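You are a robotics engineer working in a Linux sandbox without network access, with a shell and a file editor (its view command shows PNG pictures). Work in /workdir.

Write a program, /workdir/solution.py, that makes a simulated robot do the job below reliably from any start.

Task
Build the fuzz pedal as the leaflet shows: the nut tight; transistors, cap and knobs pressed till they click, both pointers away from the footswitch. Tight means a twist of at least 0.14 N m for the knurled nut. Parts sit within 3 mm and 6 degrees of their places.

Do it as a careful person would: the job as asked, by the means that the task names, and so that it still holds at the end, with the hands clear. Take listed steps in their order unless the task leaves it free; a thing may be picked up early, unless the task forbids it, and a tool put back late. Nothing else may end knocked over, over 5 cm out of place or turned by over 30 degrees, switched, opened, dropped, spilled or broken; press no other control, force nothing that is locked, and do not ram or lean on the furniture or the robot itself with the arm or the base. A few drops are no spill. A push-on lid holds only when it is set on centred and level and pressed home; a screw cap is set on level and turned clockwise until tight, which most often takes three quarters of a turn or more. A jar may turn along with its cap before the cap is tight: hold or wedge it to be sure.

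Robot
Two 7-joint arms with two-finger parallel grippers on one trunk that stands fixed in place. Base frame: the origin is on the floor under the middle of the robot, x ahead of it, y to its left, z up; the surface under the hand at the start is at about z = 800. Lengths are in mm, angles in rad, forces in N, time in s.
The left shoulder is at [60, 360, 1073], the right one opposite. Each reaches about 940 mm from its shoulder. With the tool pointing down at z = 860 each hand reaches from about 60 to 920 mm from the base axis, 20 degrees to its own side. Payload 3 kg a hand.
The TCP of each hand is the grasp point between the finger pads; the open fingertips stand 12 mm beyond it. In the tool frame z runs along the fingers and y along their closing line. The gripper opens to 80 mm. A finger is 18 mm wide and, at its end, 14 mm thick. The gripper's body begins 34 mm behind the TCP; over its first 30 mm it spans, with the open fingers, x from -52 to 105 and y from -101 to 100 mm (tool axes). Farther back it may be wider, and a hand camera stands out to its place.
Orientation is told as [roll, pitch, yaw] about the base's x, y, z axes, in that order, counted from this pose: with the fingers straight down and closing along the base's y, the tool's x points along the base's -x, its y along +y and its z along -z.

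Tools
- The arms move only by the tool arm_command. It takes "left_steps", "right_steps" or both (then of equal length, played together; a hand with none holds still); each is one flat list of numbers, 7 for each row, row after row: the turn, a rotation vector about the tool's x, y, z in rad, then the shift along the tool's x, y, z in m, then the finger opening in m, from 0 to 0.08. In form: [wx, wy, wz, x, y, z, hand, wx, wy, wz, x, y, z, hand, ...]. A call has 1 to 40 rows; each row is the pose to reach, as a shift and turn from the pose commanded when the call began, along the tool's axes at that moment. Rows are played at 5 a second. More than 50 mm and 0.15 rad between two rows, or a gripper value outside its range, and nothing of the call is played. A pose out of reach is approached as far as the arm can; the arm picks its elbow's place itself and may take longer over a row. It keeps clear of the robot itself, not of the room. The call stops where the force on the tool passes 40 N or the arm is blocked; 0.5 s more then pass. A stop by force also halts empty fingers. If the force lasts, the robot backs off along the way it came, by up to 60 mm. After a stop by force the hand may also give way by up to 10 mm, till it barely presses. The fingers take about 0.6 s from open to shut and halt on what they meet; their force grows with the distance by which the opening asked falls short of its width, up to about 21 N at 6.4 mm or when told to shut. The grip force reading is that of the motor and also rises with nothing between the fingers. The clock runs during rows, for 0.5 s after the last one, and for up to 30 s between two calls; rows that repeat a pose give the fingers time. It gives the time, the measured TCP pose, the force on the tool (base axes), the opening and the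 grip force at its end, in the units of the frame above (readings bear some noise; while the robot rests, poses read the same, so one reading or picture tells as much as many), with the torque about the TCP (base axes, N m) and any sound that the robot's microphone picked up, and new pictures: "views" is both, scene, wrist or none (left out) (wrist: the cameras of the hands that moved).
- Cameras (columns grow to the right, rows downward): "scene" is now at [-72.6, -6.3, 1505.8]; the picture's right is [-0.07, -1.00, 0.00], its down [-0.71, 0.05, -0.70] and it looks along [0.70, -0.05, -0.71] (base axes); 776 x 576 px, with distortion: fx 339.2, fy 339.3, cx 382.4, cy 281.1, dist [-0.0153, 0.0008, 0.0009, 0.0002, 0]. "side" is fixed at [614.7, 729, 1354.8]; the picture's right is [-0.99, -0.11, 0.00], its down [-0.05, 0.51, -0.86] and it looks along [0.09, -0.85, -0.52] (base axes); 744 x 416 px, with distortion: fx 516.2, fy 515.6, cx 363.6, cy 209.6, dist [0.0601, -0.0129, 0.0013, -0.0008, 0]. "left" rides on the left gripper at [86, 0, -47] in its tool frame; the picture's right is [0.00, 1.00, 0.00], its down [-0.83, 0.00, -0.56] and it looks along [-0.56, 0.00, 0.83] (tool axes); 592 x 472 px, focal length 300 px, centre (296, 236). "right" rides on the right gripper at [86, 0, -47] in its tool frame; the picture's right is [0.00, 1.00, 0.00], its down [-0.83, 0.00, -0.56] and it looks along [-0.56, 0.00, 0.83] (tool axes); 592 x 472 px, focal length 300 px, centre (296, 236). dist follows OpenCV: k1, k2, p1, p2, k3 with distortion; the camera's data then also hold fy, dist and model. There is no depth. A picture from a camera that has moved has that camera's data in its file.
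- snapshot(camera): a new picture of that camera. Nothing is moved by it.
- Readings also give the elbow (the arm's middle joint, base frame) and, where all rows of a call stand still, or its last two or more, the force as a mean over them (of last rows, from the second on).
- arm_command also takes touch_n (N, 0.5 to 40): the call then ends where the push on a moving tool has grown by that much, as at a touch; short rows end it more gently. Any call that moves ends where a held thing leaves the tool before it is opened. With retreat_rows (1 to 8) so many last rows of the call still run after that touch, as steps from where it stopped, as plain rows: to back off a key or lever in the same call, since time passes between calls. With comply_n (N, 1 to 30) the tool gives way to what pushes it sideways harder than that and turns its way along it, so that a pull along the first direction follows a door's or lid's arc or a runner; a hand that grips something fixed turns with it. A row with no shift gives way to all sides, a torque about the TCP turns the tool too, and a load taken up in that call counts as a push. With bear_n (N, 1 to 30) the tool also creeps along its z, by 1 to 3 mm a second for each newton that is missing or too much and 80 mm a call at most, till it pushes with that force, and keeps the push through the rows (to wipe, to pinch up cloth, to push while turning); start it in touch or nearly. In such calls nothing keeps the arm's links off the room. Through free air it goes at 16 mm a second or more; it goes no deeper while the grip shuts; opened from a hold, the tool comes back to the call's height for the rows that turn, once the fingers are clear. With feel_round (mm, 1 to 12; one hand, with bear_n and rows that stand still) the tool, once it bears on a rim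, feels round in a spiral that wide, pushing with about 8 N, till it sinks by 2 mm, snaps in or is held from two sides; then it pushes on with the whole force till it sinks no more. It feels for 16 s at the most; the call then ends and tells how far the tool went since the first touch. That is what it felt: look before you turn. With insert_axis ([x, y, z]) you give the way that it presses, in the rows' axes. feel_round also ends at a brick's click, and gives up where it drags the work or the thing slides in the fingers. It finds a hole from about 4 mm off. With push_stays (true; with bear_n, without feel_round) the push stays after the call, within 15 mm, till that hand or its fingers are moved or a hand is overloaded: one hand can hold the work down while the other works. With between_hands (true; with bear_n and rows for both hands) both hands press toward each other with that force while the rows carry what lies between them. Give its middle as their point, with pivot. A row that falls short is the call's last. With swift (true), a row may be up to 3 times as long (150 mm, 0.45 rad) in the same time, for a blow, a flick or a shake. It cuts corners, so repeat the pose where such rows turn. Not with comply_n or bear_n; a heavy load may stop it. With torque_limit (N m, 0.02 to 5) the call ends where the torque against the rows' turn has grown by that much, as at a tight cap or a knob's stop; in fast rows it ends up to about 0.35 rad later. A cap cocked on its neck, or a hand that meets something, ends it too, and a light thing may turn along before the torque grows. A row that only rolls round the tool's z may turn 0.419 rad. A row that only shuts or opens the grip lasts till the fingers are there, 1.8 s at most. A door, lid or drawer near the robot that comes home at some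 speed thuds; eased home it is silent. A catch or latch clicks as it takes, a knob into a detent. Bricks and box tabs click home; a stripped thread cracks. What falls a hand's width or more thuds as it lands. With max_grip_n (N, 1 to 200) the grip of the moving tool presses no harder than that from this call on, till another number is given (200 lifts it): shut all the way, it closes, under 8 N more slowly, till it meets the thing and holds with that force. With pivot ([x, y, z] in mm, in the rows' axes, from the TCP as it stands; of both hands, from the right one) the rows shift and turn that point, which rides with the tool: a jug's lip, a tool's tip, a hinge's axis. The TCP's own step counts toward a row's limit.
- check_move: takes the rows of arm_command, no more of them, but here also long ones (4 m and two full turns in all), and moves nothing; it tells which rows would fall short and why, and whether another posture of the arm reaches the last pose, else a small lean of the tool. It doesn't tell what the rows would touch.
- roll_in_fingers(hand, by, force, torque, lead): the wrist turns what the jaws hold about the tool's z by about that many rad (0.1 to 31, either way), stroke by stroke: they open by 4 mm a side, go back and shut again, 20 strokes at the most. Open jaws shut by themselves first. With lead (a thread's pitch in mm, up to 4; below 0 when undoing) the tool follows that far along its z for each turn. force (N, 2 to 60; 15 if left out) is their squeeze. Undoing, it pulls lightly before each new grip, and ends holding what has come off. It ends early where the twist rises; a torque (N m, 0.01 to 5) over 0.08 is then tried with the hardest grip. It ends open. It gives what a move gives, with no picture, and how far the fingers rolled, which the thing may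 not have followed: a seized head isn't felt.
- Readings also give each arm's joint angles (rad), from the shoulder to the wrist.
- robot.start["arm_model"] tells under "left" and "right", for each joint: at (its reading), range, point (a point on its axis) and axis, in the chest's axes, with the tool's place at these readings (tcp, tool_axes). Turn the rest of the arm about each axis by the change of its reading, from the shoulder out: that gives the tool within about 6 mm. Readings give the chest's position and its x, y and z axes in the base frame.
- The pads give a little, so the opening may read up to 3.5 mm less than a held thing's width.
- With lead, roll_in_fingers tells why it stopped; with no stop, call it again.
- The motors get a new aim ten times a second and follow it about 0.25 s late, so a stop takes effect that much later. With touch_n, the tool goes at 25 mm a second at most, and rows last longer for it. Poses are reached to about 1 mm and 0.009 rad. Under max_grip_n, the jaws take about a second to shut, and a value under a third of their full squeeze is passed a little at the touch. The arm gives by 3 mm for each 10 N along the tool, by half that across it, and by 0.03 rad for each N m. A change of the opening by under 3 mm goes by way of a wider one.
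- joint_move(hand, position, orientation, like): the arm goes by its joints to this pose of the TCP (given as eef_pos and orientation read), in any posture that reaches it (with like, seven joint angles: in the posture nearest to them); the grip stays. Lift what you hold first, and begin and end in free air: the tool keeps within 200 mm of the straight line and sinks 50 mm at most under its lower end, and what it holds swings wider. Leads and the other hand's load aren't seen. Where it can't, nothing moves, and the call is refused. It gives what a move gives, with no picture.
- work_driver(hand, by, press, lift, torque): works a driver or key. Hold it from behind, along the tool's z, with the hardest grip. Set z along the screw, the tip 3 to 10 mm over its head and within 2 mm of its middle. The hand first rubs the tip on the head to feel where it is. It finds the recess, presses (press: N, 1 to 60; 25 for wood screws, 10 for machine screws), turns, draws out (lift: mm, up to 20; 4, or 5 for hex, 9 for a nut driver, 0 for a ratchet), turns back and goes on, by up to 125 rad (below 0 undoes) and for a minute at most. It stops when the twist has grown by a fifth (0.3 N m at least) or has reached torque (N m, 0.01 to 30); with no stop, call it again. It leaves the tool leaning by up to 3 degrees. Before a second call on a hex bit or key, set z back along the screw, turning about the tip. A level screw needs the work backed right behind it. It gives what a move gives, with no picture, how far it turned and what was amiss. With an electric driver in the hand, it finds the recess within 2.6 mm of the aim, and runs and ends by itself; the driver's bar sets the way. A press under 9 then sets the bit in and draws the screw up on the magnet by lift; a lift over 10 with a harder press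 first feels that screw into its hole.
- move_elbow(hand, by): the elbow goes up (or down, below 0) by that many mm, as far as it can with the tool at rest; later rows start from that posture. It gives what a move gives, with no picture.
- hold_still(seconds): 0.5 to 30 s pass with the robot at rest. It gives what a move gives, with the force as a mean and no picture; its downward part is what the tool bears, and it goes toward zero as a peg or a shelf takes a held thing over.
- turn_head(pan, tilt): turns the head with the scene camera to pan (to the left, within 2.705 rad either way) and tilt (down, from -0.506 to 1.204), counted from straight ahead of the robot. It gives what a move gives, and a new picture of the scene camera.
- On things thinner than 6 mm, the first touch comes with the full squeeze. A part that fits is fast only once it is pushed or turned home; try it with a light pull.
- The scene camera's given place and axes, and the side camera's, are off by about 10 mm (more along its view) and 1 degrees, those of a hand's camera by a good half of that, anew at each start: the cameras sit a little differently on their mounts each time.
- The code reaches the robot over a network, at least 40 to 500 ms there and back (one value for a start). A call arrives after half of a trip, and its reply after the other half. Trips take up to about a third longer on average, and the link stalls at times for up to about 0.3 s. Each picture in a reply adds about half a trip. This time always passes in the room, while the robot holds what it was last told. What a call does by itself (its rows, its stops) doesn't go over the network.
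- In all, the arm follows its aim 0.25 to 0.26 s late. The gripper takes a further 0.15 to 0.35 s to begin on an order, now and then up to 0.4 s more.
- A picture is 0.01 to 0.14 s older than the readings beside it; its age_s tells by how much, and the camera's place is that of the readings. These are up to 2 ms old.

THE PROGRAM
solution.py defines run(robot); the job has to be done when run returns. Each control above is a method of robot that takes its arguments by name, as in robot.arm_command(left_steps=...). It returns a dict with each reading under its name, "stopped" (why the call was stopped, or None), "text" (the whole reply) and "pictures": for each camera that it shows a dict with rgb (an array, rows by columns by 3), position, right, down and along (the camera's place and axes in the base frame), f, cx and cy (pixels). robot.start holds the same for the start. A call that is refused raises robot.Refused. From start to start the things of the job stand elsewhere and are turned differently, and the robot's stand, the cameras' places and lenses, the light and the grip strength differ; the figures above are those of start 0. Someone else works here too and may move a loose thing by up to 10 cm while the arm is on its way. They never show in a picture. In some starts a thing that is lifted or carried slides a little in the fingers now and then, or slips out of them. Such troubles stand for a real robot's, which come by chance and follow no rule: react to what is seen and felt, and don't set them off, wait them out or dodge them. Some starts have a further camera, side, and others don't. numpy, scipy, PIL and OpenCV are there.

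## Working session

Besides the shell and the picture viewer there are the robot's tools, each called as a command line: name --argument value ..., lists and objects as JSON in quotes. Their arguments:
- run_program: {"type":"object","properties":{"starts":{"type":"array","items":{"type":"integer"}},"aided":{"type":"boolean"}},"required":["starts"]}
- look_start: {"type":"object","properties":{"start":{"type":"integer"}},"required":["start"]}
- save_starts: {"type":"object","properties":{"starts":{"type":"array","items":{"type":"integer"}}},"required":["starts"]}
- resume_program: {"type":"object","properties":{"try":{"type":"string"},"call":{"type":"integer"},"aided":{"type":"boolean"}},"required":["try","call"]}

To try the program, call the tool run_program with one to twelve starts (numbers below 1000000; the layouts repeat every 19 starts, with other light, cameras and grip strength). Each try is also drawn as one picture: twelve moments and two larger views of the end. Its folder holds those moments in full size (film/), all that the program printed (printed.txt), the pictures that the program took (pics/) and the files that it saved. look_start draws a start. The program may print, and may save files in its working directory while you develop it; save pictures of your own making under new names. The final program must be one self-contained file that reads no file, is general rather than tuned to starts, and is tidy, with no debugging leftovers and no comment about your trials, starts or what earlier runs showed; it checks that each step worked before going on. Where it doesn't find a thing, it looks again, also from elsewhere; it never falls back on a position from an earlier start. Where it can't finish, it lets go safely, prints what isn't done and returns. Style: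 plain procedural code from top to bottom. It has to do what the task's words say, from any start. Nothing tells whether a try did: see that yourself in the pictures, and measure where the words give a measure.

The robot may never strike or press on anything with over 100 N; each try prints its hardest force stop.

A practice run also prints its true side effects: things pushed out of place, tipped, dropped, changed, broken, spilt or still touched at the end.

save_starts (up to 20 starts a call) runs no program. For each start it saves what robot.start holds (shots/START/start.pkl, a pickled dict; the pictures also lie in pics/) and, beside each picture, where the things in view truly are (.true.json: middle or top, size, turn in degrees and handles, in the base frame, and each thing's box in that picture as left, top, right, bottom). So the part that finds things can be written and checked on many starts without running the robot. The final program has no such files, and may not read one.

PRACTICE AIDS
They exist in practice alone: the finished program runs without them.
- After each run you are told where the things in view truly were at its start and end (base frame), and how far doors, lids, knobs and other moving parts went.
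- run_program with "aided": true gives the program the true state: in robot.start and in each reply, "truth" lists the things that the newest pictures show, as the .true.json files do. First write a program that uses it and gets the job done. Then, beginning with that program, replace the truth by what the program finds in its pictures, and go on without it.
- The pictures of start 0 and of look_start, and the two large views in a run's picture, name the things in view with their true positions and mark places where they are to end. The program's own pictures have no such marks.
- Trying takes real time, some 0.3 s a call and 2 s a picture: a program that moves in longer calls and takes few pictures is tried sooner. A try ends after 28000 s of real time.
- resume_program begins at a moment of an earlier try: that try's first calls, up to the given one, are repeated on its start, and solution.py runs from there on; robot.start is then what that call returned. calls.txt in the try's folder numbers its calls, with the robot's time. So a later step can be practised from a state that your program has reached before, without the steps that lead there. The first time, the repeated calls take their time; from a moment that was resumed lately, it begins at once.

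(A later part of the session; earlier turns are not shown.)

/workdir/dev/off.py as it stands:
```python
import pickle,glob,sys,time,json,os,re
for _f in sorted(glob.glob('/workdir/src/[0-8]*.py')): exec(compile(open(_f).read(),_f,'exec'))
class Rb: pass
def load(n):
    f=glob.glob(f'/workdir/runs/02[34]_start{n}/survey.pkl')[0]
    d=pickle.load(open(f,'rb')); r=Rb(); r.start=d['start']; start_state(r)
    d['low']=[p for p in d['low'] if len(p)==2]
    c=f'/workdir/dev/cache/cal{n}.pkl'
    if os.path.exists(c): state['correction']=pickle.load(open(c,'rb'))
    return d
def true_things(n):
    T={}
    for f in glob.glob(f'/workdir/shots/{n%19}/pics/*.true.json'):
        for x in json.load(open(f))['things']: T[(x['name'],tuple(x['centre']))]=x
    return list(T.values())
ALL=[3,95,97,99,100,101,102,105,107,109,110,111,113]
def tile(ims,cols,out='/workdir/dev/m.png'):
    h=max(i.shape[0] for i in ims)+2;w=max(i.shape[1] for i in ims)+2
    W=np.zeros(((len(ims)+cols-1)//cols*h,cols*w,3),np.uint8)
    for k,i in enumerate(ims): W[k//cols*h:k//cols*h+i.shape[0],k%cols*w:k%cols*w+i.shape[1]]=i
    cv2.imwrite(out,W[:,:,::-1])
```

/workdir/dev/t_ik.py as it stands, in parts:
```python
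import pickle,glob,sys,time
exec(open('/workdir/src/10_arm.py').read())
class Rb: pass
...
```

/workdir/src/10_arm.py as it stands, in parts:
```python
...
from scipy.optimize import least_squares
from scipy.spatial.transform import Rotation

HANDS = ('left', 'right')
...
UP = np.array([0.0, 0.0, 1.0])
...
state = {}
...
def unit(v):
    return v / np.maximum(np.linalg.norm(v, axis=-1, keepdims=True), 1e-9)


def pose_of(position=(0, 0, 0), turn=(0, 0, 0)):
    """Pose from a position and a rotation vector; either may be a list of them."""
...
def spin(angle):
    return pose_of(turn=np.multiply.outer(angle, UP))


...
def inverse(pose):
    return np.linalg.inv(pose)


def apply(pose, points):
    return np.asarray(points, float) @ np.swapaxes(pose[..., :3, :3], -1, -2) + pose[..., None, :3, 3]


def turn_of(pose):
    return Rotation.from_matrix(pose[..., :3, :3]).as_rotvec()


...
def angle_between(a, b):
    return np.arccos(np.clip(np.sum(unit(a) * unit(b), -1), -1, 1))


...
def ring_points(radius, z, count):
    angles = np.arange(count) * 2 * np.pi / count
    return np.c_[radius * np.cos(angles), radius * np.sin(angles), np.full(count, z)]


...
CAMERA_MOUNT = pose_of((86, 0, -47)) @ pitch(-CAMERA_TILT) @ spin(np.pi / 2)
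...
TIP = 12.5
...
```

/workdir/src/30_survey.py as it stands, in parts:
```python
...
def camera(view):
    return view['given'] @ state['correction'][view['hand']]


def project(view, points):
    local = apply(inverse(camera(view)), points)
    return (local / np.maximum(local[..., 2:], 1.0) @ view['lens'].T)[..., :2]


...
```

View /workdir/dev/m.png

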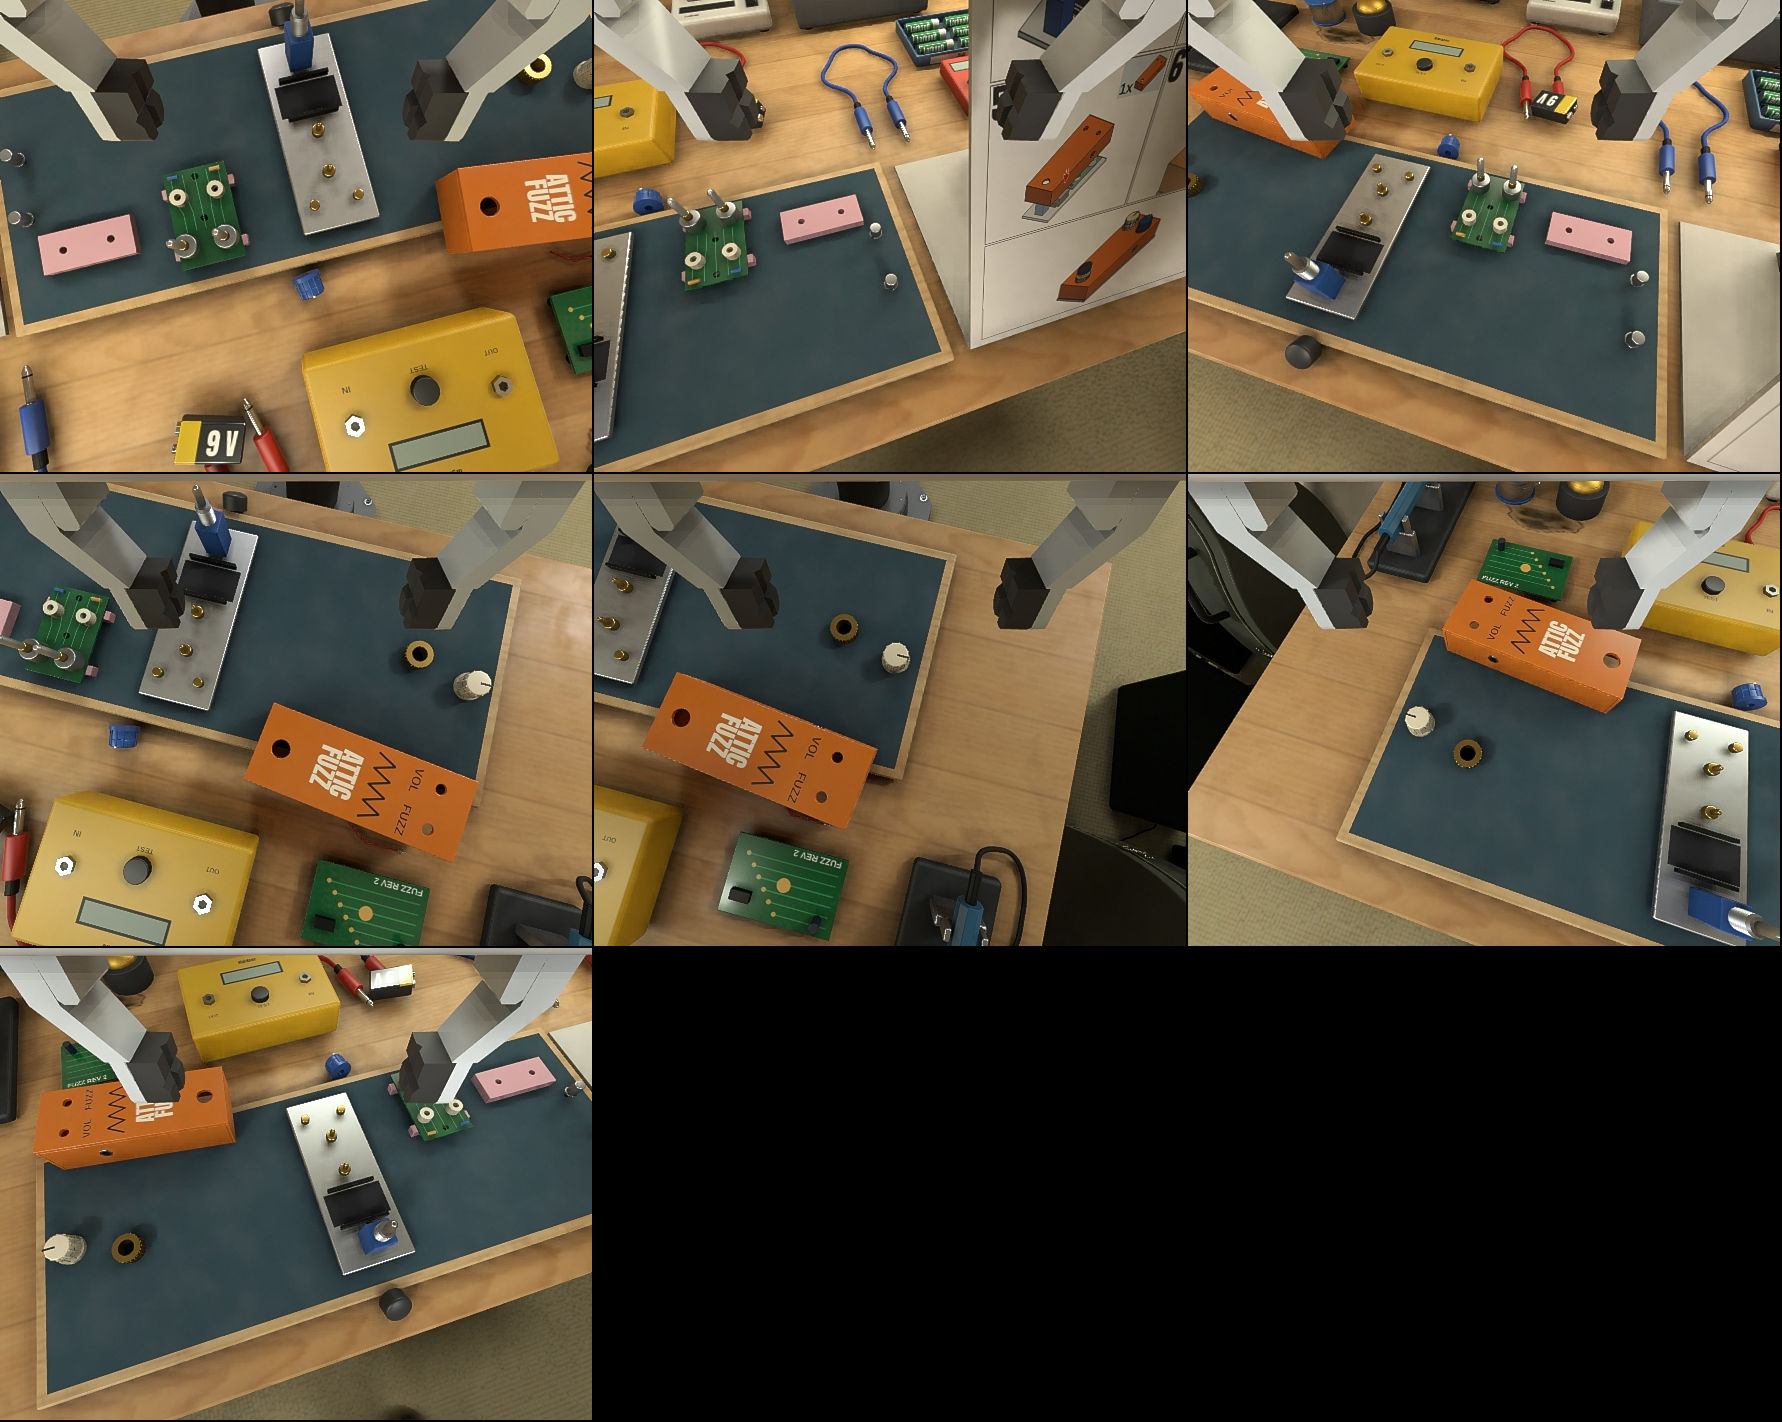

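```bash
cd /workdir; for d in runs/0[01]*_start0 runs/02[01]_start0; do echo $d: $(ls $d | grep 'v_.*pkl' | sed 's/v_//; s/.pkl//' | tr '\n' ' '); done; cat dev/meas.py | head -50; python3 -c "
import json,glob
for x in json.load(open('shots/12/pics/000_side.true.json' if glob.glob('shots/12/pics/000_side.true.json') else glob.glob('shots/12/pics/*.true.json')[0]))['things']: print(x)" | grep -E 'battery|knob|transistor|nut|cap|board|base|cover' | cut -c1-260
```

```text
runs/002_start0:
runs/003_start0:
runs/004_start0: base1 base2 base3 base4 bat1 board1 board2 board3 cap1 cover1 knob1 nut1 over tr1
runs/005_start0: c0 c1 c2 c3 c4 c5 c6 c7 g0 g1 g2 g3 g4 g5
runs/006_start0: done down held over
runs/007_start0:
runs/008_start0: done down held over pre
runs/009_start0: done down over pressed
runs/010_start0: done down over s_cap s_tr
runs/011_start0: both done down over
runs/012_start0: a b c d e
runs/013_start0: b2 b3 b4 bpre c1 c2 c3 c4
runs/014_start0: n0 n1 n2 n3 n4
runs/015_start0: n4
runs/016_start0:
runs/017_start0:
runs/018_start0: cap0 cap1 cap2 cap3 kb0 kb1 kb2 kb3 kc0 kc1 kc2 kc3
runs/019_start0: cap0 cap1 cap2 cap3 kb0 kb1 kb2 kb3 kc0 kc1 kc2 kc3
runs/020_start0: c1 c2 k1 k2
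runs/021_start0: k2
import pickle,sys,numpy as np,cv2
sys.path.insert(0,'/workdir/dev')
from ba import cam,load
XR=np.array([3.889,2.3785,-3.088,.0055,.0034,.0042])
def plane(pic,x,o,ex,ey,w,h,s,grid=10,gam=0.7,label=''):
    """picture of plane through o, right=ex, up=ey, centred, w x h mm, s px per mm"""
    c,R=cam(pic,x); o,ex,ey=[np.array(v,float) for v in (o,ex,ey)]
    K=np.array([[pic['f'],0,pic['cx']-0.5],[0,pic['f'],pic['cy']-0.5],[0,0,1]])
    A=np.c_[ex/s,-ey/s,o-ex*w/2+ey*h/2-c]
    im=cv2.warpPerspective(pic['rgb'][:,:,::-1].copy(),K@R.T@A,(int(w*s),int(h*s)),flags=cv2.WARP_INVERSE_MAP|cv2.INTER_CUBIC)
    im=(255*(im/255.)**gam).astype(np.uint8); ov=im.copy()
    for u in range(-int(w/2)//grid*grid,int(w/2)+1,grid):
        X=int(round((u+w/2)*s)); cv2.line(ov,(X,0),(X,im.shape[0]),(0,255,255),1); cv2.putText(im,str(u),(X+1,10),0,0.35,(0,255,0),1);cv2.putText(ov,str(u),(X+1,10),0,0.35,(0,255,0),1)
    for v in range(-int(h/2)//grid*grid,int(h/2)+1,grid):
        Y=int(round((h/2-v)*s)); cv2.line(ov,(0,Y),(im.shape[1],Y),(0,255,255),1); cv2.putText(im,str(v),(0,Y-1),0,0.35,(0,255,0),1);cv2.putText(ov,str(v),(0,Y-1),0,0.35,(0,255,0),1)
    im=cv2.addWeighted(im,0.7,ov,0.3,0); cv2.putText(im,label,(30,im.shape[0]-5),0,0.5,(255,255,255),1)
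    return im
def tile(rows,out='/workdir/dev/m.png'):
    R=[]
    for r in rows:
        h=max(i.shape[0] for i in r); R.append(np.hstack([np.pad(i,((0,h-i.shape[0]),(0,4),(0,0))) for i in r]))
    w=max(i.shape[1] for i in R); cv2.imwrite(out,np.vstack([np.pad(i,((0,4),(0,w-i.shape[1]),(0,0))) for i in R]))
{'name': 'fuzz circuit board', 'centre': [760.0, -150.0, 840.0], 'size': [48.0, 75.0, 40.0], 'yaw': -90.0, 'tilt': 0, 'foot_top_z': [820.0, 860.0], 'box': [341, 210, 384, 240]}
{'name': 'nine volt battery', 'centre': [589.0, -162.0, 813.0], 'size': [49.0, 26.0, 17.0], 'yaw': -107.0, 'tilt': 90, 'foot_top_z': [800.0, 826.0], 'box': [284, 246, 299, 269]}
{'name': 'pedal cover', 'centre': [715.0, 55.0, 829.0], 'size': [58.0, 154.0, 34.0], 'yaw': -90.0, 'tilt': 0, 'foot_top_z': [812.0, 846.0], 'box': [254, 191, 328, 224]}
{'name': 'germanium transistor', 'centre': [846.0, 34.0, 808.0], 'size': [11.0, 11.0, 17.0], 'yaw': 65.0, 'tilt': 0, 'foot_top_z': [800.0, 817.0], 'box': [344, 204, 348, 211]}
{'name': 'germanium transistor', 'centre': [847.0, -268.0, 808.0], 'size': [11.0, 11.0, 17.0], 'yaw': -2.0, 'tilt': 0, 'foot_top_z': [800.0, 817.0]}
{'name': 'knurled nut', 'centre': [844.0, -106.0, 805.0], 'size': [22.0, 21.0, 10.0], 'yaw': 109.0, 'tilt': 0, 'foot_top_z': [800.0, 810.0], 'box': [378, 222, 388, 229]}
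{'name': 'footswitch cap', 'centre': [598.0, -277.0, 806.0], 'size': [22.0, 22.0, 13.0], 'yaw': 31.0, 'tilt': 0, 'foot_top_z': [800.0, 813.0], 'box': [324, 276, 338, 288]}
{'name': 'pointer knob', 'centre': [597.0, 137.0, 808.0], 'size': [23.0, 22.0, 17.0], 'yaw': -28.0, 'tilt': 0, 'foot_top_z': [800.0, 817.0], 'box': [222, 211, 232, 222]}
{'name': 'pointer knob', 'centre': [603.0, -15.0, 808.0], 'size': [23.0, 22.0, 17.0], 'yaw': -40.0, 'tilt': 0, 'foot_top_z': [800.0, 817.0], 'box': [255, 229, 267, 241]}
{'name': 'pedal base', 'centre': [715.0, -50.0, 846.0], 'size': [60.0, 156.0, 68.0], 'yaw': -90.0, 'tilt': 0, 'foot_top_z': [812.0, 880.0], 'box': [277, 201, 356, 237]}
{'name': 'pedal work board', 'centre': [715.0, -50.0, 810.0], 'size': [520.0, 200.0, 20.0], 'yaw': -90.0, 'tilt': 0, 'foot_top_z': [800.0, 820.0], 'box': [221, 192, 383, 290]}
{'name': 'pedal circuit board', 'centre': [915.0, 140.0, 810.0], 'size': [90.0, 60.0, 21.0], 'yaw': -90.0, 'tilt': 0, 'foot_top_z': [800.0, 821.0], 'box': [325, 184, 356, 202]}
```

```bash
cd /workdir; cat > dev/t_close.py <<'E'
exec(open('/workdir/dev/off.py').read())
def oldview(f):
    pic,(p,R),S=pickle.load(open(f,'rb'))[:3] if len(pickle.load(open(f,'rb')))>2 else (*pickle.load(open(f,'rb')),{})
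    return pic
fs=['019_start0/v_kb0','019_start0/v_kb1','019_start0/v_kb2','019_start0/v_kc0','019_start0/v_kc1','019_start0/v_kc2','019_start0/v_cap0','019_start0/v_cap1','004_start0/v_nut1','004_start0/v_tr1','004_start0/v_bat1','010_start0/v_s_tr']
ims=[]
for f in fs:
    im=oldview(f'/workdir/runs/{f}.pkl')['rgb'][::-1,::-1]
    ims.append(cv2.resize(im[236-55:236+55,296-55:296+55],None,fx=3,fy=3,interpolation=cv2.INTER_CUBIC))
for f in ['004_start0/v_base1','004_start0/v_base3','004_start0/v_board1','004_start0/v_cover1']:
    im=oldview(f'/workdir/runs/{f}.pkl')['rgb'][::-1,::-1]
    ims.append(im[236-165:236+165,296-165:296+165])
tile(ims,4)
E
python3 dev/t_close.py
```

```text
(no output)
```

View /workdir/dev/m.png

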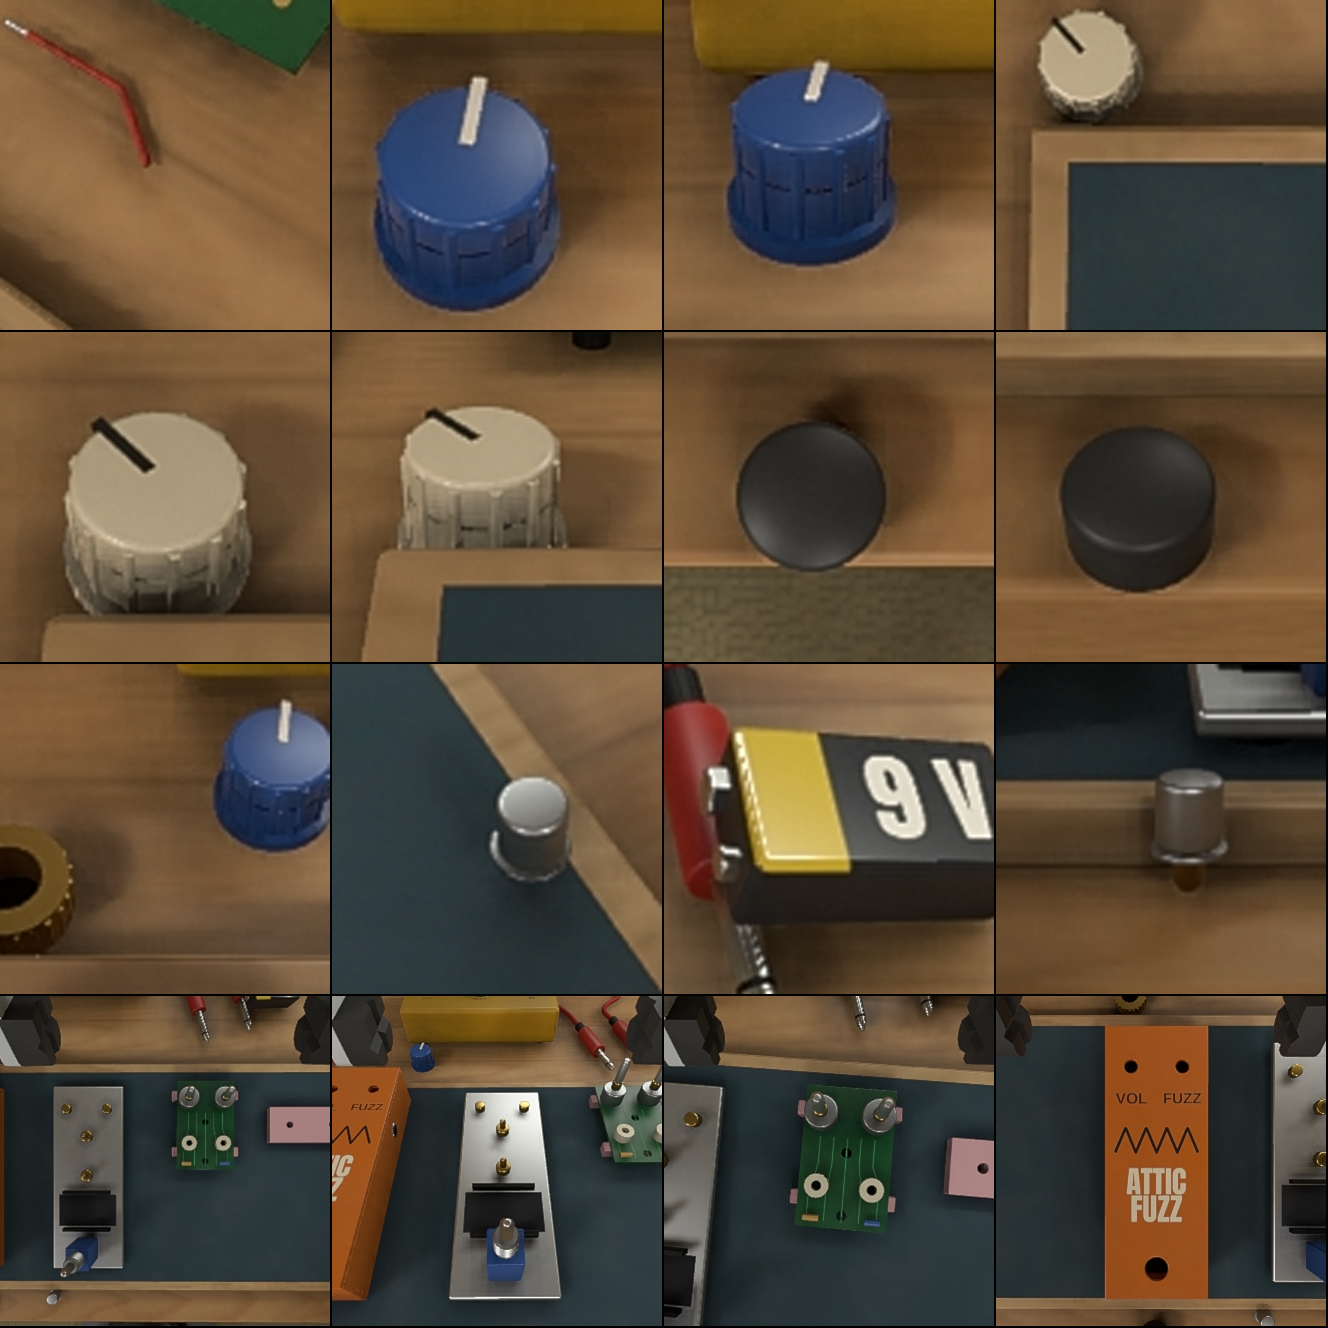

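```bash
cd /workdir
cat > src/40_models.py <<'E'


# ---------------------------------------------------------------- shapes of the kit

def lathe(colour, profile, x=0.0, y=0.0):
    """A round convex solid from (diameter, height) pairs."""
    return colour, np.vstack([ring_points(diameter / 2, z, 24) for diameter, z in profile]) + [x, y, 0]


def drum(colour, diameter, bottom, top, x=0.0, y=0.0):
    return lathe(colour, ((diameter, bottom), (diameter, top)), x, y)


def block(colour, xs, ys, zs):
    return colour, np.array(list(itertools.product(xs, ys, zs)), float)


def shape(solids, spacing):
    """Bounding planes, edge pieces and surface points of a set of convex solids."""
    planes, edges, skin, colours = [], [], [], []
    random = np.random.default_rng(0)
    for colour, corners in solids:
        hull = ConvexHull(corners)
        normals = hull.equations[:, :3]
        planes.append(np.unique(hull.equations.round(5), axis=0))
        for face, k in itertools.product(range(len(normals)), range(3)):
            other = hull.neighbors[face, k]
            if other > face and normals[face] @ normals[other] < 0.9999:
                a, b = corners[np.delete(hull.simplices[face], k)]
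                count = int(np.linalg.norm(b - a) / spacing) + 1
                edges += [(a + (b - a) * (i + 0.5) / count, (b - a) / count, normals[face], normals[other]) for i in range(count)]
        triangles = corners[hull.simplices]
        areas = np.cumsum(np.linalg.norm(np.cross(*np.swapaxes(triangles[:, 1:] - triangles[:, :1], 0, 1)), axis=1) / 2)
        for face in np.searchsorted(areas, np.arange(spacing ** 2, areas[-1], 2 * spacing ** 2)):
            skin.append((random.dirichlet((1, 1, 1)) @ triangles[face], normals[face]))
            colours.append(colour)
    corners = np.vstack([corners for _, corners in solids])
    return {'solids': solids, 'planes': np.vstack(planes), 'firsts': np.cumsum([0] + [len(p) for p in planes[:-1]]),
            'edges': np.array(edges), 'skin': np.array(skin), 'colours': np.array(colours), 'spacing': spacing,
            'corners': corners, 'middle': (corners.min(0) + corners.max(0)) / 2, 'size': np.ptp(corners, axis=0)}


def knob_solids(colour, pointer):
    return [lathe(colour, ((22, 0), (22, 2), (19, 3))), lathe(colour, ((18.6, 1), (18.4, 15), (17, 16))),
            block(pointer, (1.5, 11.5), (-0.8, 0.8), (15.6, 16.6)), drum('black', 7, -0.08, 0.5)]


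SWITCH_X, CRADLE_X, BOARD_X = -60.0, -27.5, 32.0
SOCKET_X, POT_X, PAIR_Y = -16.0, 22.0, (14.0, -14.0)
SHAPES = {
    'base': shape([block('steel', (-78, 78), (-30, 30), (0, 8)), block('blue', (-69, -51), (-9, 9), (7, 33)),
                   drum('steel', 12, 32, 53, SWITCH_X), lathe('steel', ((6, 52), (6, 65), (2, 68)), SWITCH_X),
                   block('black', (-43, -12), (-26, 26), (7, 9)), block('black', (-44, -41.5), (-20, 20), (7, 20)),
                   block('black', (-13.5, -11), (-20, 20), (7, 20))]
                  + [drum('brass', 8, 7, 14, x, y) for x, y in ((1.5, 0), (34, 0), (57, 17), (57, -17))]
                  + [lathe('brass', ((4, 13), (4, 20), (1, 23)), x) for x in (1.5, 34)], 3.0),
    'board': shape([block('green', (-37.5, 37.5), (-24, 24), (0, 1.6))]
                   + [drum('black', 5, 1, 1.68, x) for x in (-30.5, 2)]
                   + [solid for y in PAIR_Y for solid in (
                       drum('cream', 12.6, 1, 8, SOCKET_X, y), drum('black', 4.6, 7, 8.08, SOCKET_X, y),
                       drum('steel', 17, 1, 11, POT_X, y), drum('brass', 8, 10, 16, POT_X, y),
                       lathe('steel', ((6, 15), (6, 38), (4, 40)), POT_X, y))], 2.5),
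    'cover': shape([block('orange', (-77, 77), (-29, 29), (0, 34)), drum('black', 14, 33, 34.08, SWITCH_X)]
                   + [drum('black', 8, 33, 34.08, BOARD_X + POT_X, y) for y in PAIR_Y], 3.5),
    'battery': shape([block('black', (-24.5, 21.5), (-13, 13), (0, 17)), block('yellow', (9, 21.5), (-13, 13), (16, 17.08))]
                     + [block('steel', (21, 24.5), (y - 3, y + 3), (5.5, 11.5)) for y in (-6.4, 6.4)], 2.0),
    'transistor': shape([lathe('brass', ((2.5, 0), (4, 1), (4, 6))), drum('steel', 10.8, 5.5, 6.5),
                         lathe('steel', ((9.2, 6), (9.2, 15.8), (8, 16.5)))], 1.0),
    'nut': shape([drum('brass', 21.5, 0, 10), drum('black', 12, -0.08, 10.08)], 1.5),
    'cap': shape([lathe('grey', ((22, 0), (22, 10.5), (20, 12), (10, 13))), drum('black', 7, -0.08, 1)], 1.5),
    'cream knob': shape(knob_solids('cream', 'black'), 1.5),
    'blue knob': shape(knob_solids('blue', 'cream'), 1.5)}


def blocked(model, pose, points, eye):
    """Which of the points the model hides from the eye."""
    local = apply(inverse(pose), np.vstack([points, eye])).astype(np.float32)
    heights = local @ model['planes'][:, :3].T.astype(np.float32) + (model['planes'][:, 3] + 0.03).astype(np.float32)
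    rate = heights[:-1] - heights[-1]
    crossing = heights[:-1] / np.where(np.abs(rate) < 1e-6, -1e-6, rate)
    enters = np.maximum.reduceat(np.where(rate >= 1e-6, crossing, 0), model['firsts'], 1)
    leaves = np.minimum.reduceat(np.where(rate >= 1e-6, 1, crossing), model['firsts'], 1)
    return (enters < leaves).any(1)
E
cat > src/50_fit.py <<'E'


# ---------------------------------------------------------------- fitting shapes to pictures

FINGER = shape([block('black', (-9.5, 9.5), (-0.3, 15.5), (-5, TIP + 0.5)), block('black', (-11, 11), (6, 28), (-60, -4.5))], 50)


def in_view(view, model, pose, points):
    """Which points on the model the picture shows: not hidden by itself, by fingers or by other things."""
    eye, pixels = camera(view)[:3, 3], project(view, points)
    shown = ((pixels > 4) & (pixels < np.array(view['rgb'].shape[1::-1]) - 5)).all(1)
    for other, place in [(model, pose)] + view['screens']:
        shown[shown] = ~blocked(other, place, points[shown], eye)
    return shown


def outline(view, model, pose):
    """The edges that the picture should show: points, pixels, normals in the picture, and lengths in mm."""
    point, piece, first, second = np.swapaxes(model['edges'], 0, 1)
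    ray = unit(apply(inverse(pose), [camera(view)[:3, 3]]) - point)
    faces = (np.sum(first * ray, 1) > 0) * 1 + (np.sum(second * ray, 1) > 0)
    keep = np.flatnonzero((faces == 1) | ((faces == 2) & (np.sum(first * second, 1) < 0.5)))
    keep = keep[in_view(view, model, pose, apply(pose, point[keep]))]
    points = apply(pose, point[keep])
    pixels = project(view, points)
    along = unit(project(view, apply(pose, point[keep] + 0.1 * piece[keep])) - pixels)
    lengths = np.linalg.norm(np.cross(piece[keep], ray[keep]), axis=1) * np.where(faces[keep] == 1, 1, 0.7)
    return points, pixels, along[:, ::-1] * [1, -1], lengths


def sample(image, pixels):
    pixels = np.asarray(pixels, np.float32)
    flat = pixels.reshape(len(pixels), -1, 2)
    return cv2.remap(image, flat, None, cv2.INTER_LINEAR, borderMode=cv2.BORDER_REPLICATE).reshape(pixels.shape[:-1] + (-1,))


def nearest_edges(view, pixels, normals, reach):
    """Distance along each normal to the best edge within about reach pixels, and that edge's clearness (0 to 1)."""
    count = int(np.ceil(3 * reach)) + 3
    steps = 0.5 * np.arange(-count, count + 1)
    spots = pixels[:, None, None] + steps[:, None, None] * normals[:, None, None] \
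        + np.array([-1, 0, 1])[:, None] * (normals[:, ::-1] * [1, -1])[:, None, None]
    profile = sample(view['rgb'].astype(np.float32), spots).mean(2)
    slope = np.linalg.norm(profile[:, 3:] - profile[:, :-3], axis=2)
    steps = steps[2:-2] + 0.25
    before, middle, after = slope[:, :-2], slope[:, 1:-1], slope[:, 2:]
    steps = (steps - 0.5)[1:] + 0.25 * (after - before) / np.maximum(2 * middle - before - after, 1e-3)
    clearness = middle / (middle + 6 + 0.15 * profile.mean((1, 2))[:, None]) * (middle >= np.maximum(before, after))
    best = np.argmax(clearness ** 2 * np.exp(-0.5 * np.minimum((steps / reach) ** 2, 50)), 1)
    rows = np.arange(len(best))
    return np.clip(steps[rows, best], -count, count), clearness[rows, best]


def refine(model, pose, views, reaches=(2.5, 2, 1.5, 1.2, 1, 0.8, 0.7, 0.7), prior=None):
    """Moves the model till its edges lie on those of the pictures.

    prior is a pose with six spreads (shifts and turns in its own axes) that hold the model near it."""
    centre = pose_of(model['middle'])
    for reach in reaches:
        frame = (pose if prior is None else prior[0]) @ centre
        frame[:3, 3] = (pose @ centre)[:3, 3]
        rows, errors = [np.diag([0.2] * 3 + [3.0] * 3)], [np.zeros(6)]
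        for view in views:
            points, pixels, normals, lengths = outline(view, model, pose)
            if len(points) < 5:
                continue
            distances, clearness = nearest_edges(view, pixels, normals, reach)
            pulls = np.stack([np.sum((project(view, points + 0.1 * axis) - pixels) * normals, 1) * 10 for axis in frame[:3, :3].T], 1)
            weights = np.sqrt(lengths) * clearness / (1 + (distances / reach) ** 2)
            rows.append(np.c_[pulls, np.cross(apply(inverse(frame), points), pulls)] * weights[:, None])
            errors.append(distances * weights)
        if prior is not None:
            offset = inverse(prior[0] @ centre) @ pose @ centre
            rows.append(np.diag(1 / np.array(prior[1])))
            errors.append(-np.r_[offset[:3, 3], turn_of(offset)] / prior[1])
        step = np.linalg.lstsq(np.vstack(rows), np.concatenate(errors), rcond=None)[0]
        pose = frame @ pose_of(step[:3], step[3:]) @ inverse(frame) @ pose
    return pose
E
python3 - <<'E'
import re
s=open('/workdir/src/10_arm.py').read()
s=s.replace("from scipy.spatial.transform","from scipy.spatial import ConvexHull\nfrom scipy.spatial.transform")
open('/workdir/src/10_arm.py','w').write(s)
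E
cat >> dev/off.py <<'E'
KIND={'pedal base':'base','fuzz circuit board':'board','pedal cover':'cover','nine volt battery':'battery','germanium transistor':'transistor','knurled nut':'nut','footswitch cap':'cap','pointer knob':'knob'}
def screens(v):
    T=v['given']@inverse(CAMERA_MOUNT)
    v.setdefault('screens',[(FINGER,T@spin(a)@pose_of((0,v['opening']/2,0))) for a in (0,np.pi)])
    return v
def true_pose(t,kind):
    m=SHAPES[kind]; yaw=np.radians(t['yaw']+(0 if kind=='battery' else 90))
    P=pose_of(t['centre'])@spin(yaw+(np.pi if kind=='battery' else 0))@pose_of(-m['middle'])
    return P
def draw(v,model,pose,size=200,pad=1.5,edges=True):
    c=project(v,apply(pose,model['corners'])); mid=(c.min(0)+c.max(0))/2; r=np.ptp(c,axis=0).max()/2*pad; s=size/2/r
    M=np.array([[-s,0,size/2+s*mid[0]],[0,-s,size/2+s*mid[1]]])
    im=cv2.warpAffine(v['rgb'],M,(size,size),flags=cv2.INTER_CUBIC); im=(255*(im/255.)**0.8).astype(np.uint8)
    if edges:
        for p in outline(v,model,pose)[1]@M[:,:2].T+M[:,2]:
            x,y=np.round(p).astype(int)
            if 0<=x<size and 0<=y<size: im[y,x]=(255,0,255)
    return im
def good_views(views,model,pose,k=8):
    c=apply(pose,[model['middle']]); out=[]
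    for v in views:
        screens(v); pts=apply(pose,model['corners'][::3]); eye=camera(v)[:3,3]
        p=project(v,pts); ok=((p>4)&(p<[587,467])).all(1)
        for o,pl in v['screens']: ok&=~blocked(o,pl,pts,eye)
        if ok.mean()>0.8: out.append((np.linalg.norm(eye-c),len(out),v))
    return [v for _,_,v in sorted(out)[:k]]
E
cat > dev/t_fit.py <<'E'
exec(open('/workdir/dev/off.py').read())
n=int(sys.argv[1]); d=load(n); V=sum(d['low'],[]); ims=[]
for t in true_things(n):
    k=KIND.get(t['name'])
    if not k or t['tilt']>3: continue
    if k=='knob': k='cream knob'
    m=SHAPES[k]; P=true_pose(t,k); vs=good_views(V,m,P); t0=time.time()
    Q=refine(m,P,vs); o=inverse(P@pose_of(m['middle']))@Q@pose_of(m['middle'])
    print(k,len(vs),o[:3,3].round(1),np.degrees(turn_of(o)).round(1),round(time.time()-t0,2))
    ims+=[draw(v,m,Q,260,1.2) for v in (vs[0],vs[-1])]
tile(ims,6)
E
python3 dev/t_fit.py 95
```

```text
board 7 [0.7 0.2 1. ] [ 0.1  0.5 -0. ] 0.81
cover 8 [-0.1  0.2  0.8] [ 0.1 -0.2  0.1] 0.45
transistor 6 [ 0.3 -0.5  1.2] [-2.  -0.8  8.2] 0.24
transistor 8 [-0.5  0.   1.5] [ 1.7  4.5 -3.2] 0.32
nut 8 [0.2 0.  0.8] [-0.9  0.7  0.5] 0.32
cap 5 [ 0.  -0.2  0.6] [-1.2  3.4  1.4] 0.17
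cream knob 8 [-0.1  0.2  3. ] [-2.4  7.4 -2.6] 0.31
cream knob 8 [-0.3  0.   1.2] [ 0.4 -2.3  0.7] 0.31
base 8 [-0.   0.3 -0.3] [-0.2 -0.   0.1] 1.0
```

View /workdir/dev/m.png

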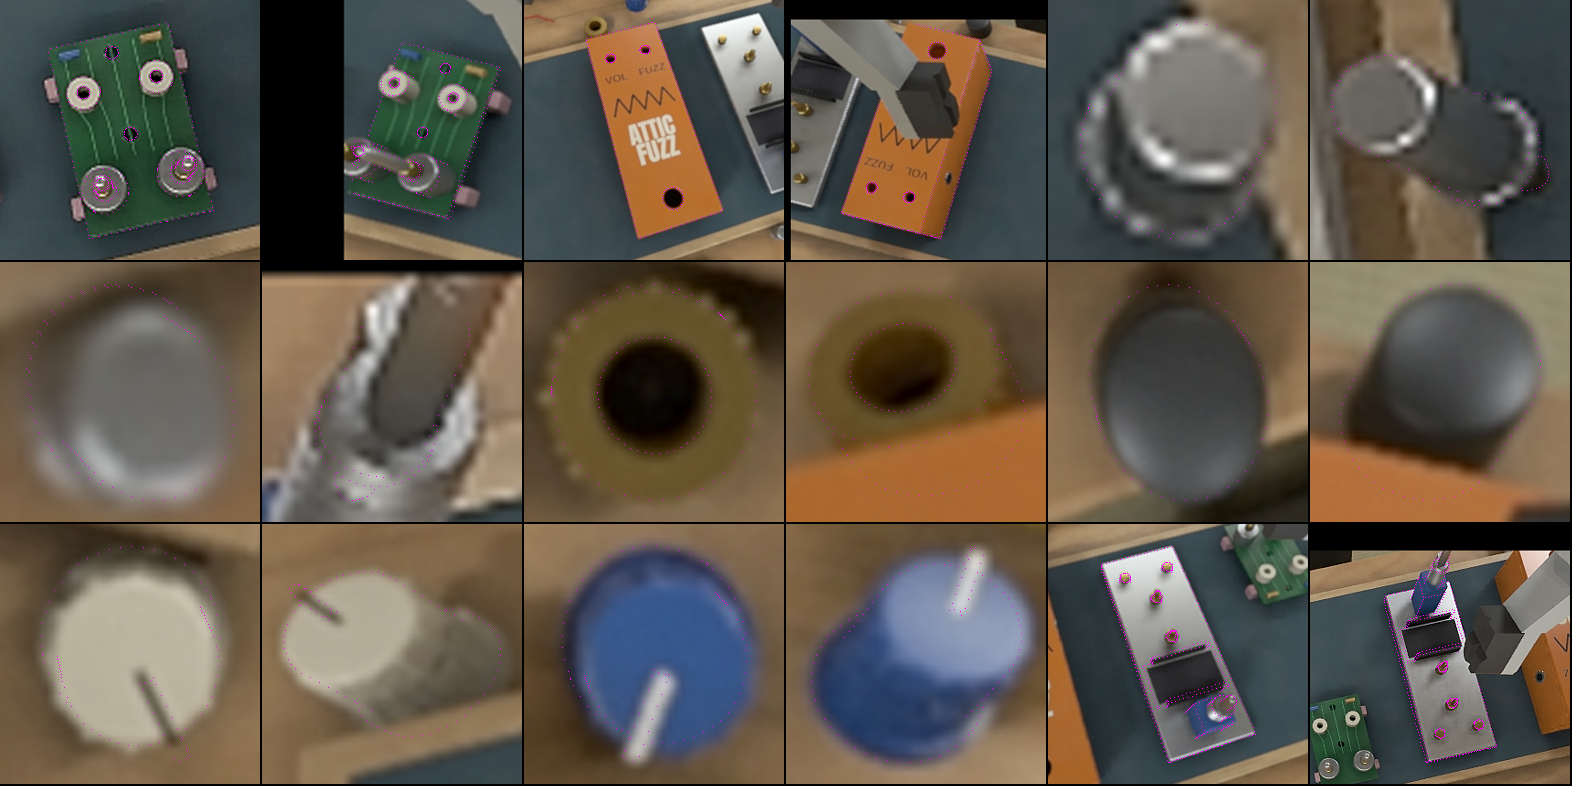

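```bash
cd /workdir; python3 - <<'E'
s=open('src/40_models.py').read()
s=s.replace("SHAPES = {\n","SHAPES = {\n    'mat': shape([block('wood', (-100, 100), (-260, 260), (-12, 0)), block('teal', (-89, 89), (-249, 249), (-1, 0.08))], 12),\n")
s=s[:s.index("def blocked")]+'''def first_hit(model, pose, starts, ends):
    """The share of each line from start to end at which it enters the model; 1 where it doesn't."""
    planes = (model['planes'] @ inverse(pose)).astype(np.float32)
    start, end = (np.asarray(points, np.float32) @ planes[:, :3].T + (planes[:, 3] + 0.03) for points in (starts, ends))
    entering = start - end > 1e-4
    crossing = start / np.where(entering, start - end, np.minimum(start - end, -1e-4))
    enters = np.maximum.reduceat(np.where(entering, crossing, 0), model['firsts'], 1)
    leaves = np.minimum.reduceat(np.where(entering, 1, crossing), model['firsts'], 1)
    return np.where(enters < leaves, enters, 1).min(1)


def shape_of(name):
    return SHAPES[name.rstrip(' 12')]


def middle_of(name, pose=None):
    return apply(state['parts'][name] if pose is None else pose, [shape_of(name)['middle']])[..., 0, :]


def tilt_of(pose):
    return angle_between(pose[..., :3, 2], UP)
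'''
open('src/40_models.py','w').write(s)
E
cat > dev/t_col.py <<'E'
exec(open('/workdir/dev/off.py').read())
def blocked(m,P,pts,eye): return first_hit(m,P,[eye],pts)<1
S={}
def feat(c): 
    l=np.log(c+6.); return np.c_[l[:,1],l[:,0]-l[:,1],l[:,2]-l[:,1]]
tints=[]
for n in ALL:
    d=load(n); V=[screens(v) for v in sum(d['low'],[])]; T=true_things(n)
    c=np.array([x for x in T if x['name']=='pedal base'][0]['centre']); M=pose_of((c[0],c[1],812))
    big=[(SHAPES['mat'],M)]+[(SHAPES[KIND[t['name']]],true_pose(t,KIND[t['name']])) for t in T if KIND.get(t['name']) in('base','cover','board')]
    def grab(v,pts,skip=None):
        eye=camera(v)[:3,3]; p=project(v,pts); ok=((p>4)&(p<[587,467])).all(1)
        for o,pl in v['screens']+big: ok&=~blocked(o,pl,pts,eye)
        return feat(sample(v['rgb'],p[ok][:,None])[:,0].astype(float)) if ok.any() else np.zeros((0,3))
    rng=np.random.default_rng(0)
    matp=apply(M,np.c_[rng.uniform(-85,85,400),rng.uniform(-245,245,400),np.full(400,.2)])
    woodp=apply(M,np.r_[np.c_[rng.uniform(101,140,200),rng.uniform(-245,300,200),np.full(200,-12)],np.c_[rng.uniform(-130,-101,200),rng.uniform(-245,300,200),np.full(200,-12)],np.c_[rng.uniform(91,98,100)*rng.choice([-1,1],100),rng.uniform(-245,245,100),np.full(100,.2)]])
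    tint={h:np.median(np.vstack([grab(v,matp) for v in V if v['hand']==h]),0) for h in HANDS}; tints+=list(tint.values())
    for v in V:
        S.setdefault('teal',[]).append(grab(v,matp)-tint[v['hand']]); S.setdefault('wood',[]).append(grab(v,woodp)-tint[v['hand']])
    for t in T:
        k=KIND.get(t['name'])
        if not k or t['tilt']>3: continue
        if k=='knob': k='cream knob' if t['centre'][1]>max([u['centre'][1] for u in T if u['name']==t['name']])-1 else 'blue knob'
        m=SHAPES[k]; P=true_pose(t,k)
        for v in V:
            pts=apply(P,m['skin'][:,0]); eye=camera(v)[:3,3]
            ok=(np.sum(m['skin'][:,1]@P[:3,:3].T*unit(eye-pts),1)>rng.uniform(0.3,1,len(pts)))&~blocked(m,P,pts,eye)
            for col in set(m['colours']):
                q=pts[ok&(m['colours']==col)][:60]
                if len(q): S.setdefault(k+':'+col,[]).append(grab(v,q)-tint[v['hand']])
print(np.mean(tints,0).round(2),np.std(tints,0).round(2))
S={k:np.vstack(v) for k,v in S.items()}; pickle.dump(S,open('/workdir/dev/cache/colours.pkl','wb'))
ims=[]
for k,f in sorted(S.items()):
    if len(f)<800: continue
    im=np.zeros((200,300,3),np.uint8)
    H=np.histogram2d(f[:,2],f[:,1],bins=(200,150),range=((-1.5,1.1),(-0.7,1.25)))[0]; H2=np.histogram2d(f[:,0],f[:,2],bins=(200,150),range=((-2,2),(-1.5,1.1)))[0]
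    for j,h in enumerate((H,H2)):
        h=cv2.GaussianBlur(h,(0,0),1); im[:,j*150:j*150+150]=(255*np.sqrt(h/h.max()))[::-1,:,None]
    im[:,54,0]=120; im[85,:150,0]=120; im[100,150:,0]=120; im[:,236,0]=120
    cv2.putText(im,k,(2,12),0,0.45,(255,255,0)); ims.append(im)
    print(k,len(f),np.percentile(f,50,axis=0).round(2),((np.percentile(f,84,axis=0)-np.percentile(f,16,axis=0))/2).round(2))
tile(ims,5)
E
python3 dev/t_col.py
```

```text
[ 4.14 -0.21  0.05] [0.11 0.04 0.03]
base:black 8145 [-0.58  0.24 -0.04] [0.32 0.03 0.04]
base:blue 1869 [-0.1  -0.24  0.43] [0.22 0.13 0.06]
base:brass 1336 [ 0.24  0.43 -0.66] [0.42 0.07 0.24]
base:steel 9438 [ 0.55  0.23 -0.09] [0.49 0.04 0.05]
battery:black 2585 [-0.38  0.25 -0.12] [0.82 0.08 0.09]
battery:yellow 1319 [ 0.92  0.37 -1.18] [0.16 0.02 0.39]
blue knob:blue 3206 [0.27 0.17 0.13] [0.65 0.28 0.36]
board:cream 1923 [ 1.01  0.25 -0.2 ] [0.24 0.02 0.02]
board:green 7222 [ 0.23 -0.25 -0.43] [0.18 0.19 0.12]
board:steel 3271 [ 0.4   0.23 -0.14] [0.49 0.1  0.1 ]
cap:grey 4571 [-0.18  0.23 -0.1 ] [0.36 0.05 0.05]
cover:black 876 [-1.24  0.88 -0.68] [1.08 0.41 0.45]
cover:orange 7697 [ 0.43  0.81 -0.98] [0.28 0.05 0.22]
cream knob:cream 5600 [ 0.56  0.28 -0.22] [0.58 0.21 0.34]
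nut:black 1870 [-1.06  0.63 -0.91] [0.85 0.14 0.59]
nut:brass 5098 [ 0.31  0.47 -0.76] [0.41 0.1  0.19]
teal 34097 [0. 0. 0.] [0.18 0.04 0.02]
transistor:steel 7514 [ 0.48  0.24 -0.11] [0.47 0.08 0.08]
wood 44747 [ 0.64  0.46 -0.44] [0.23 0.05 0.07]
```

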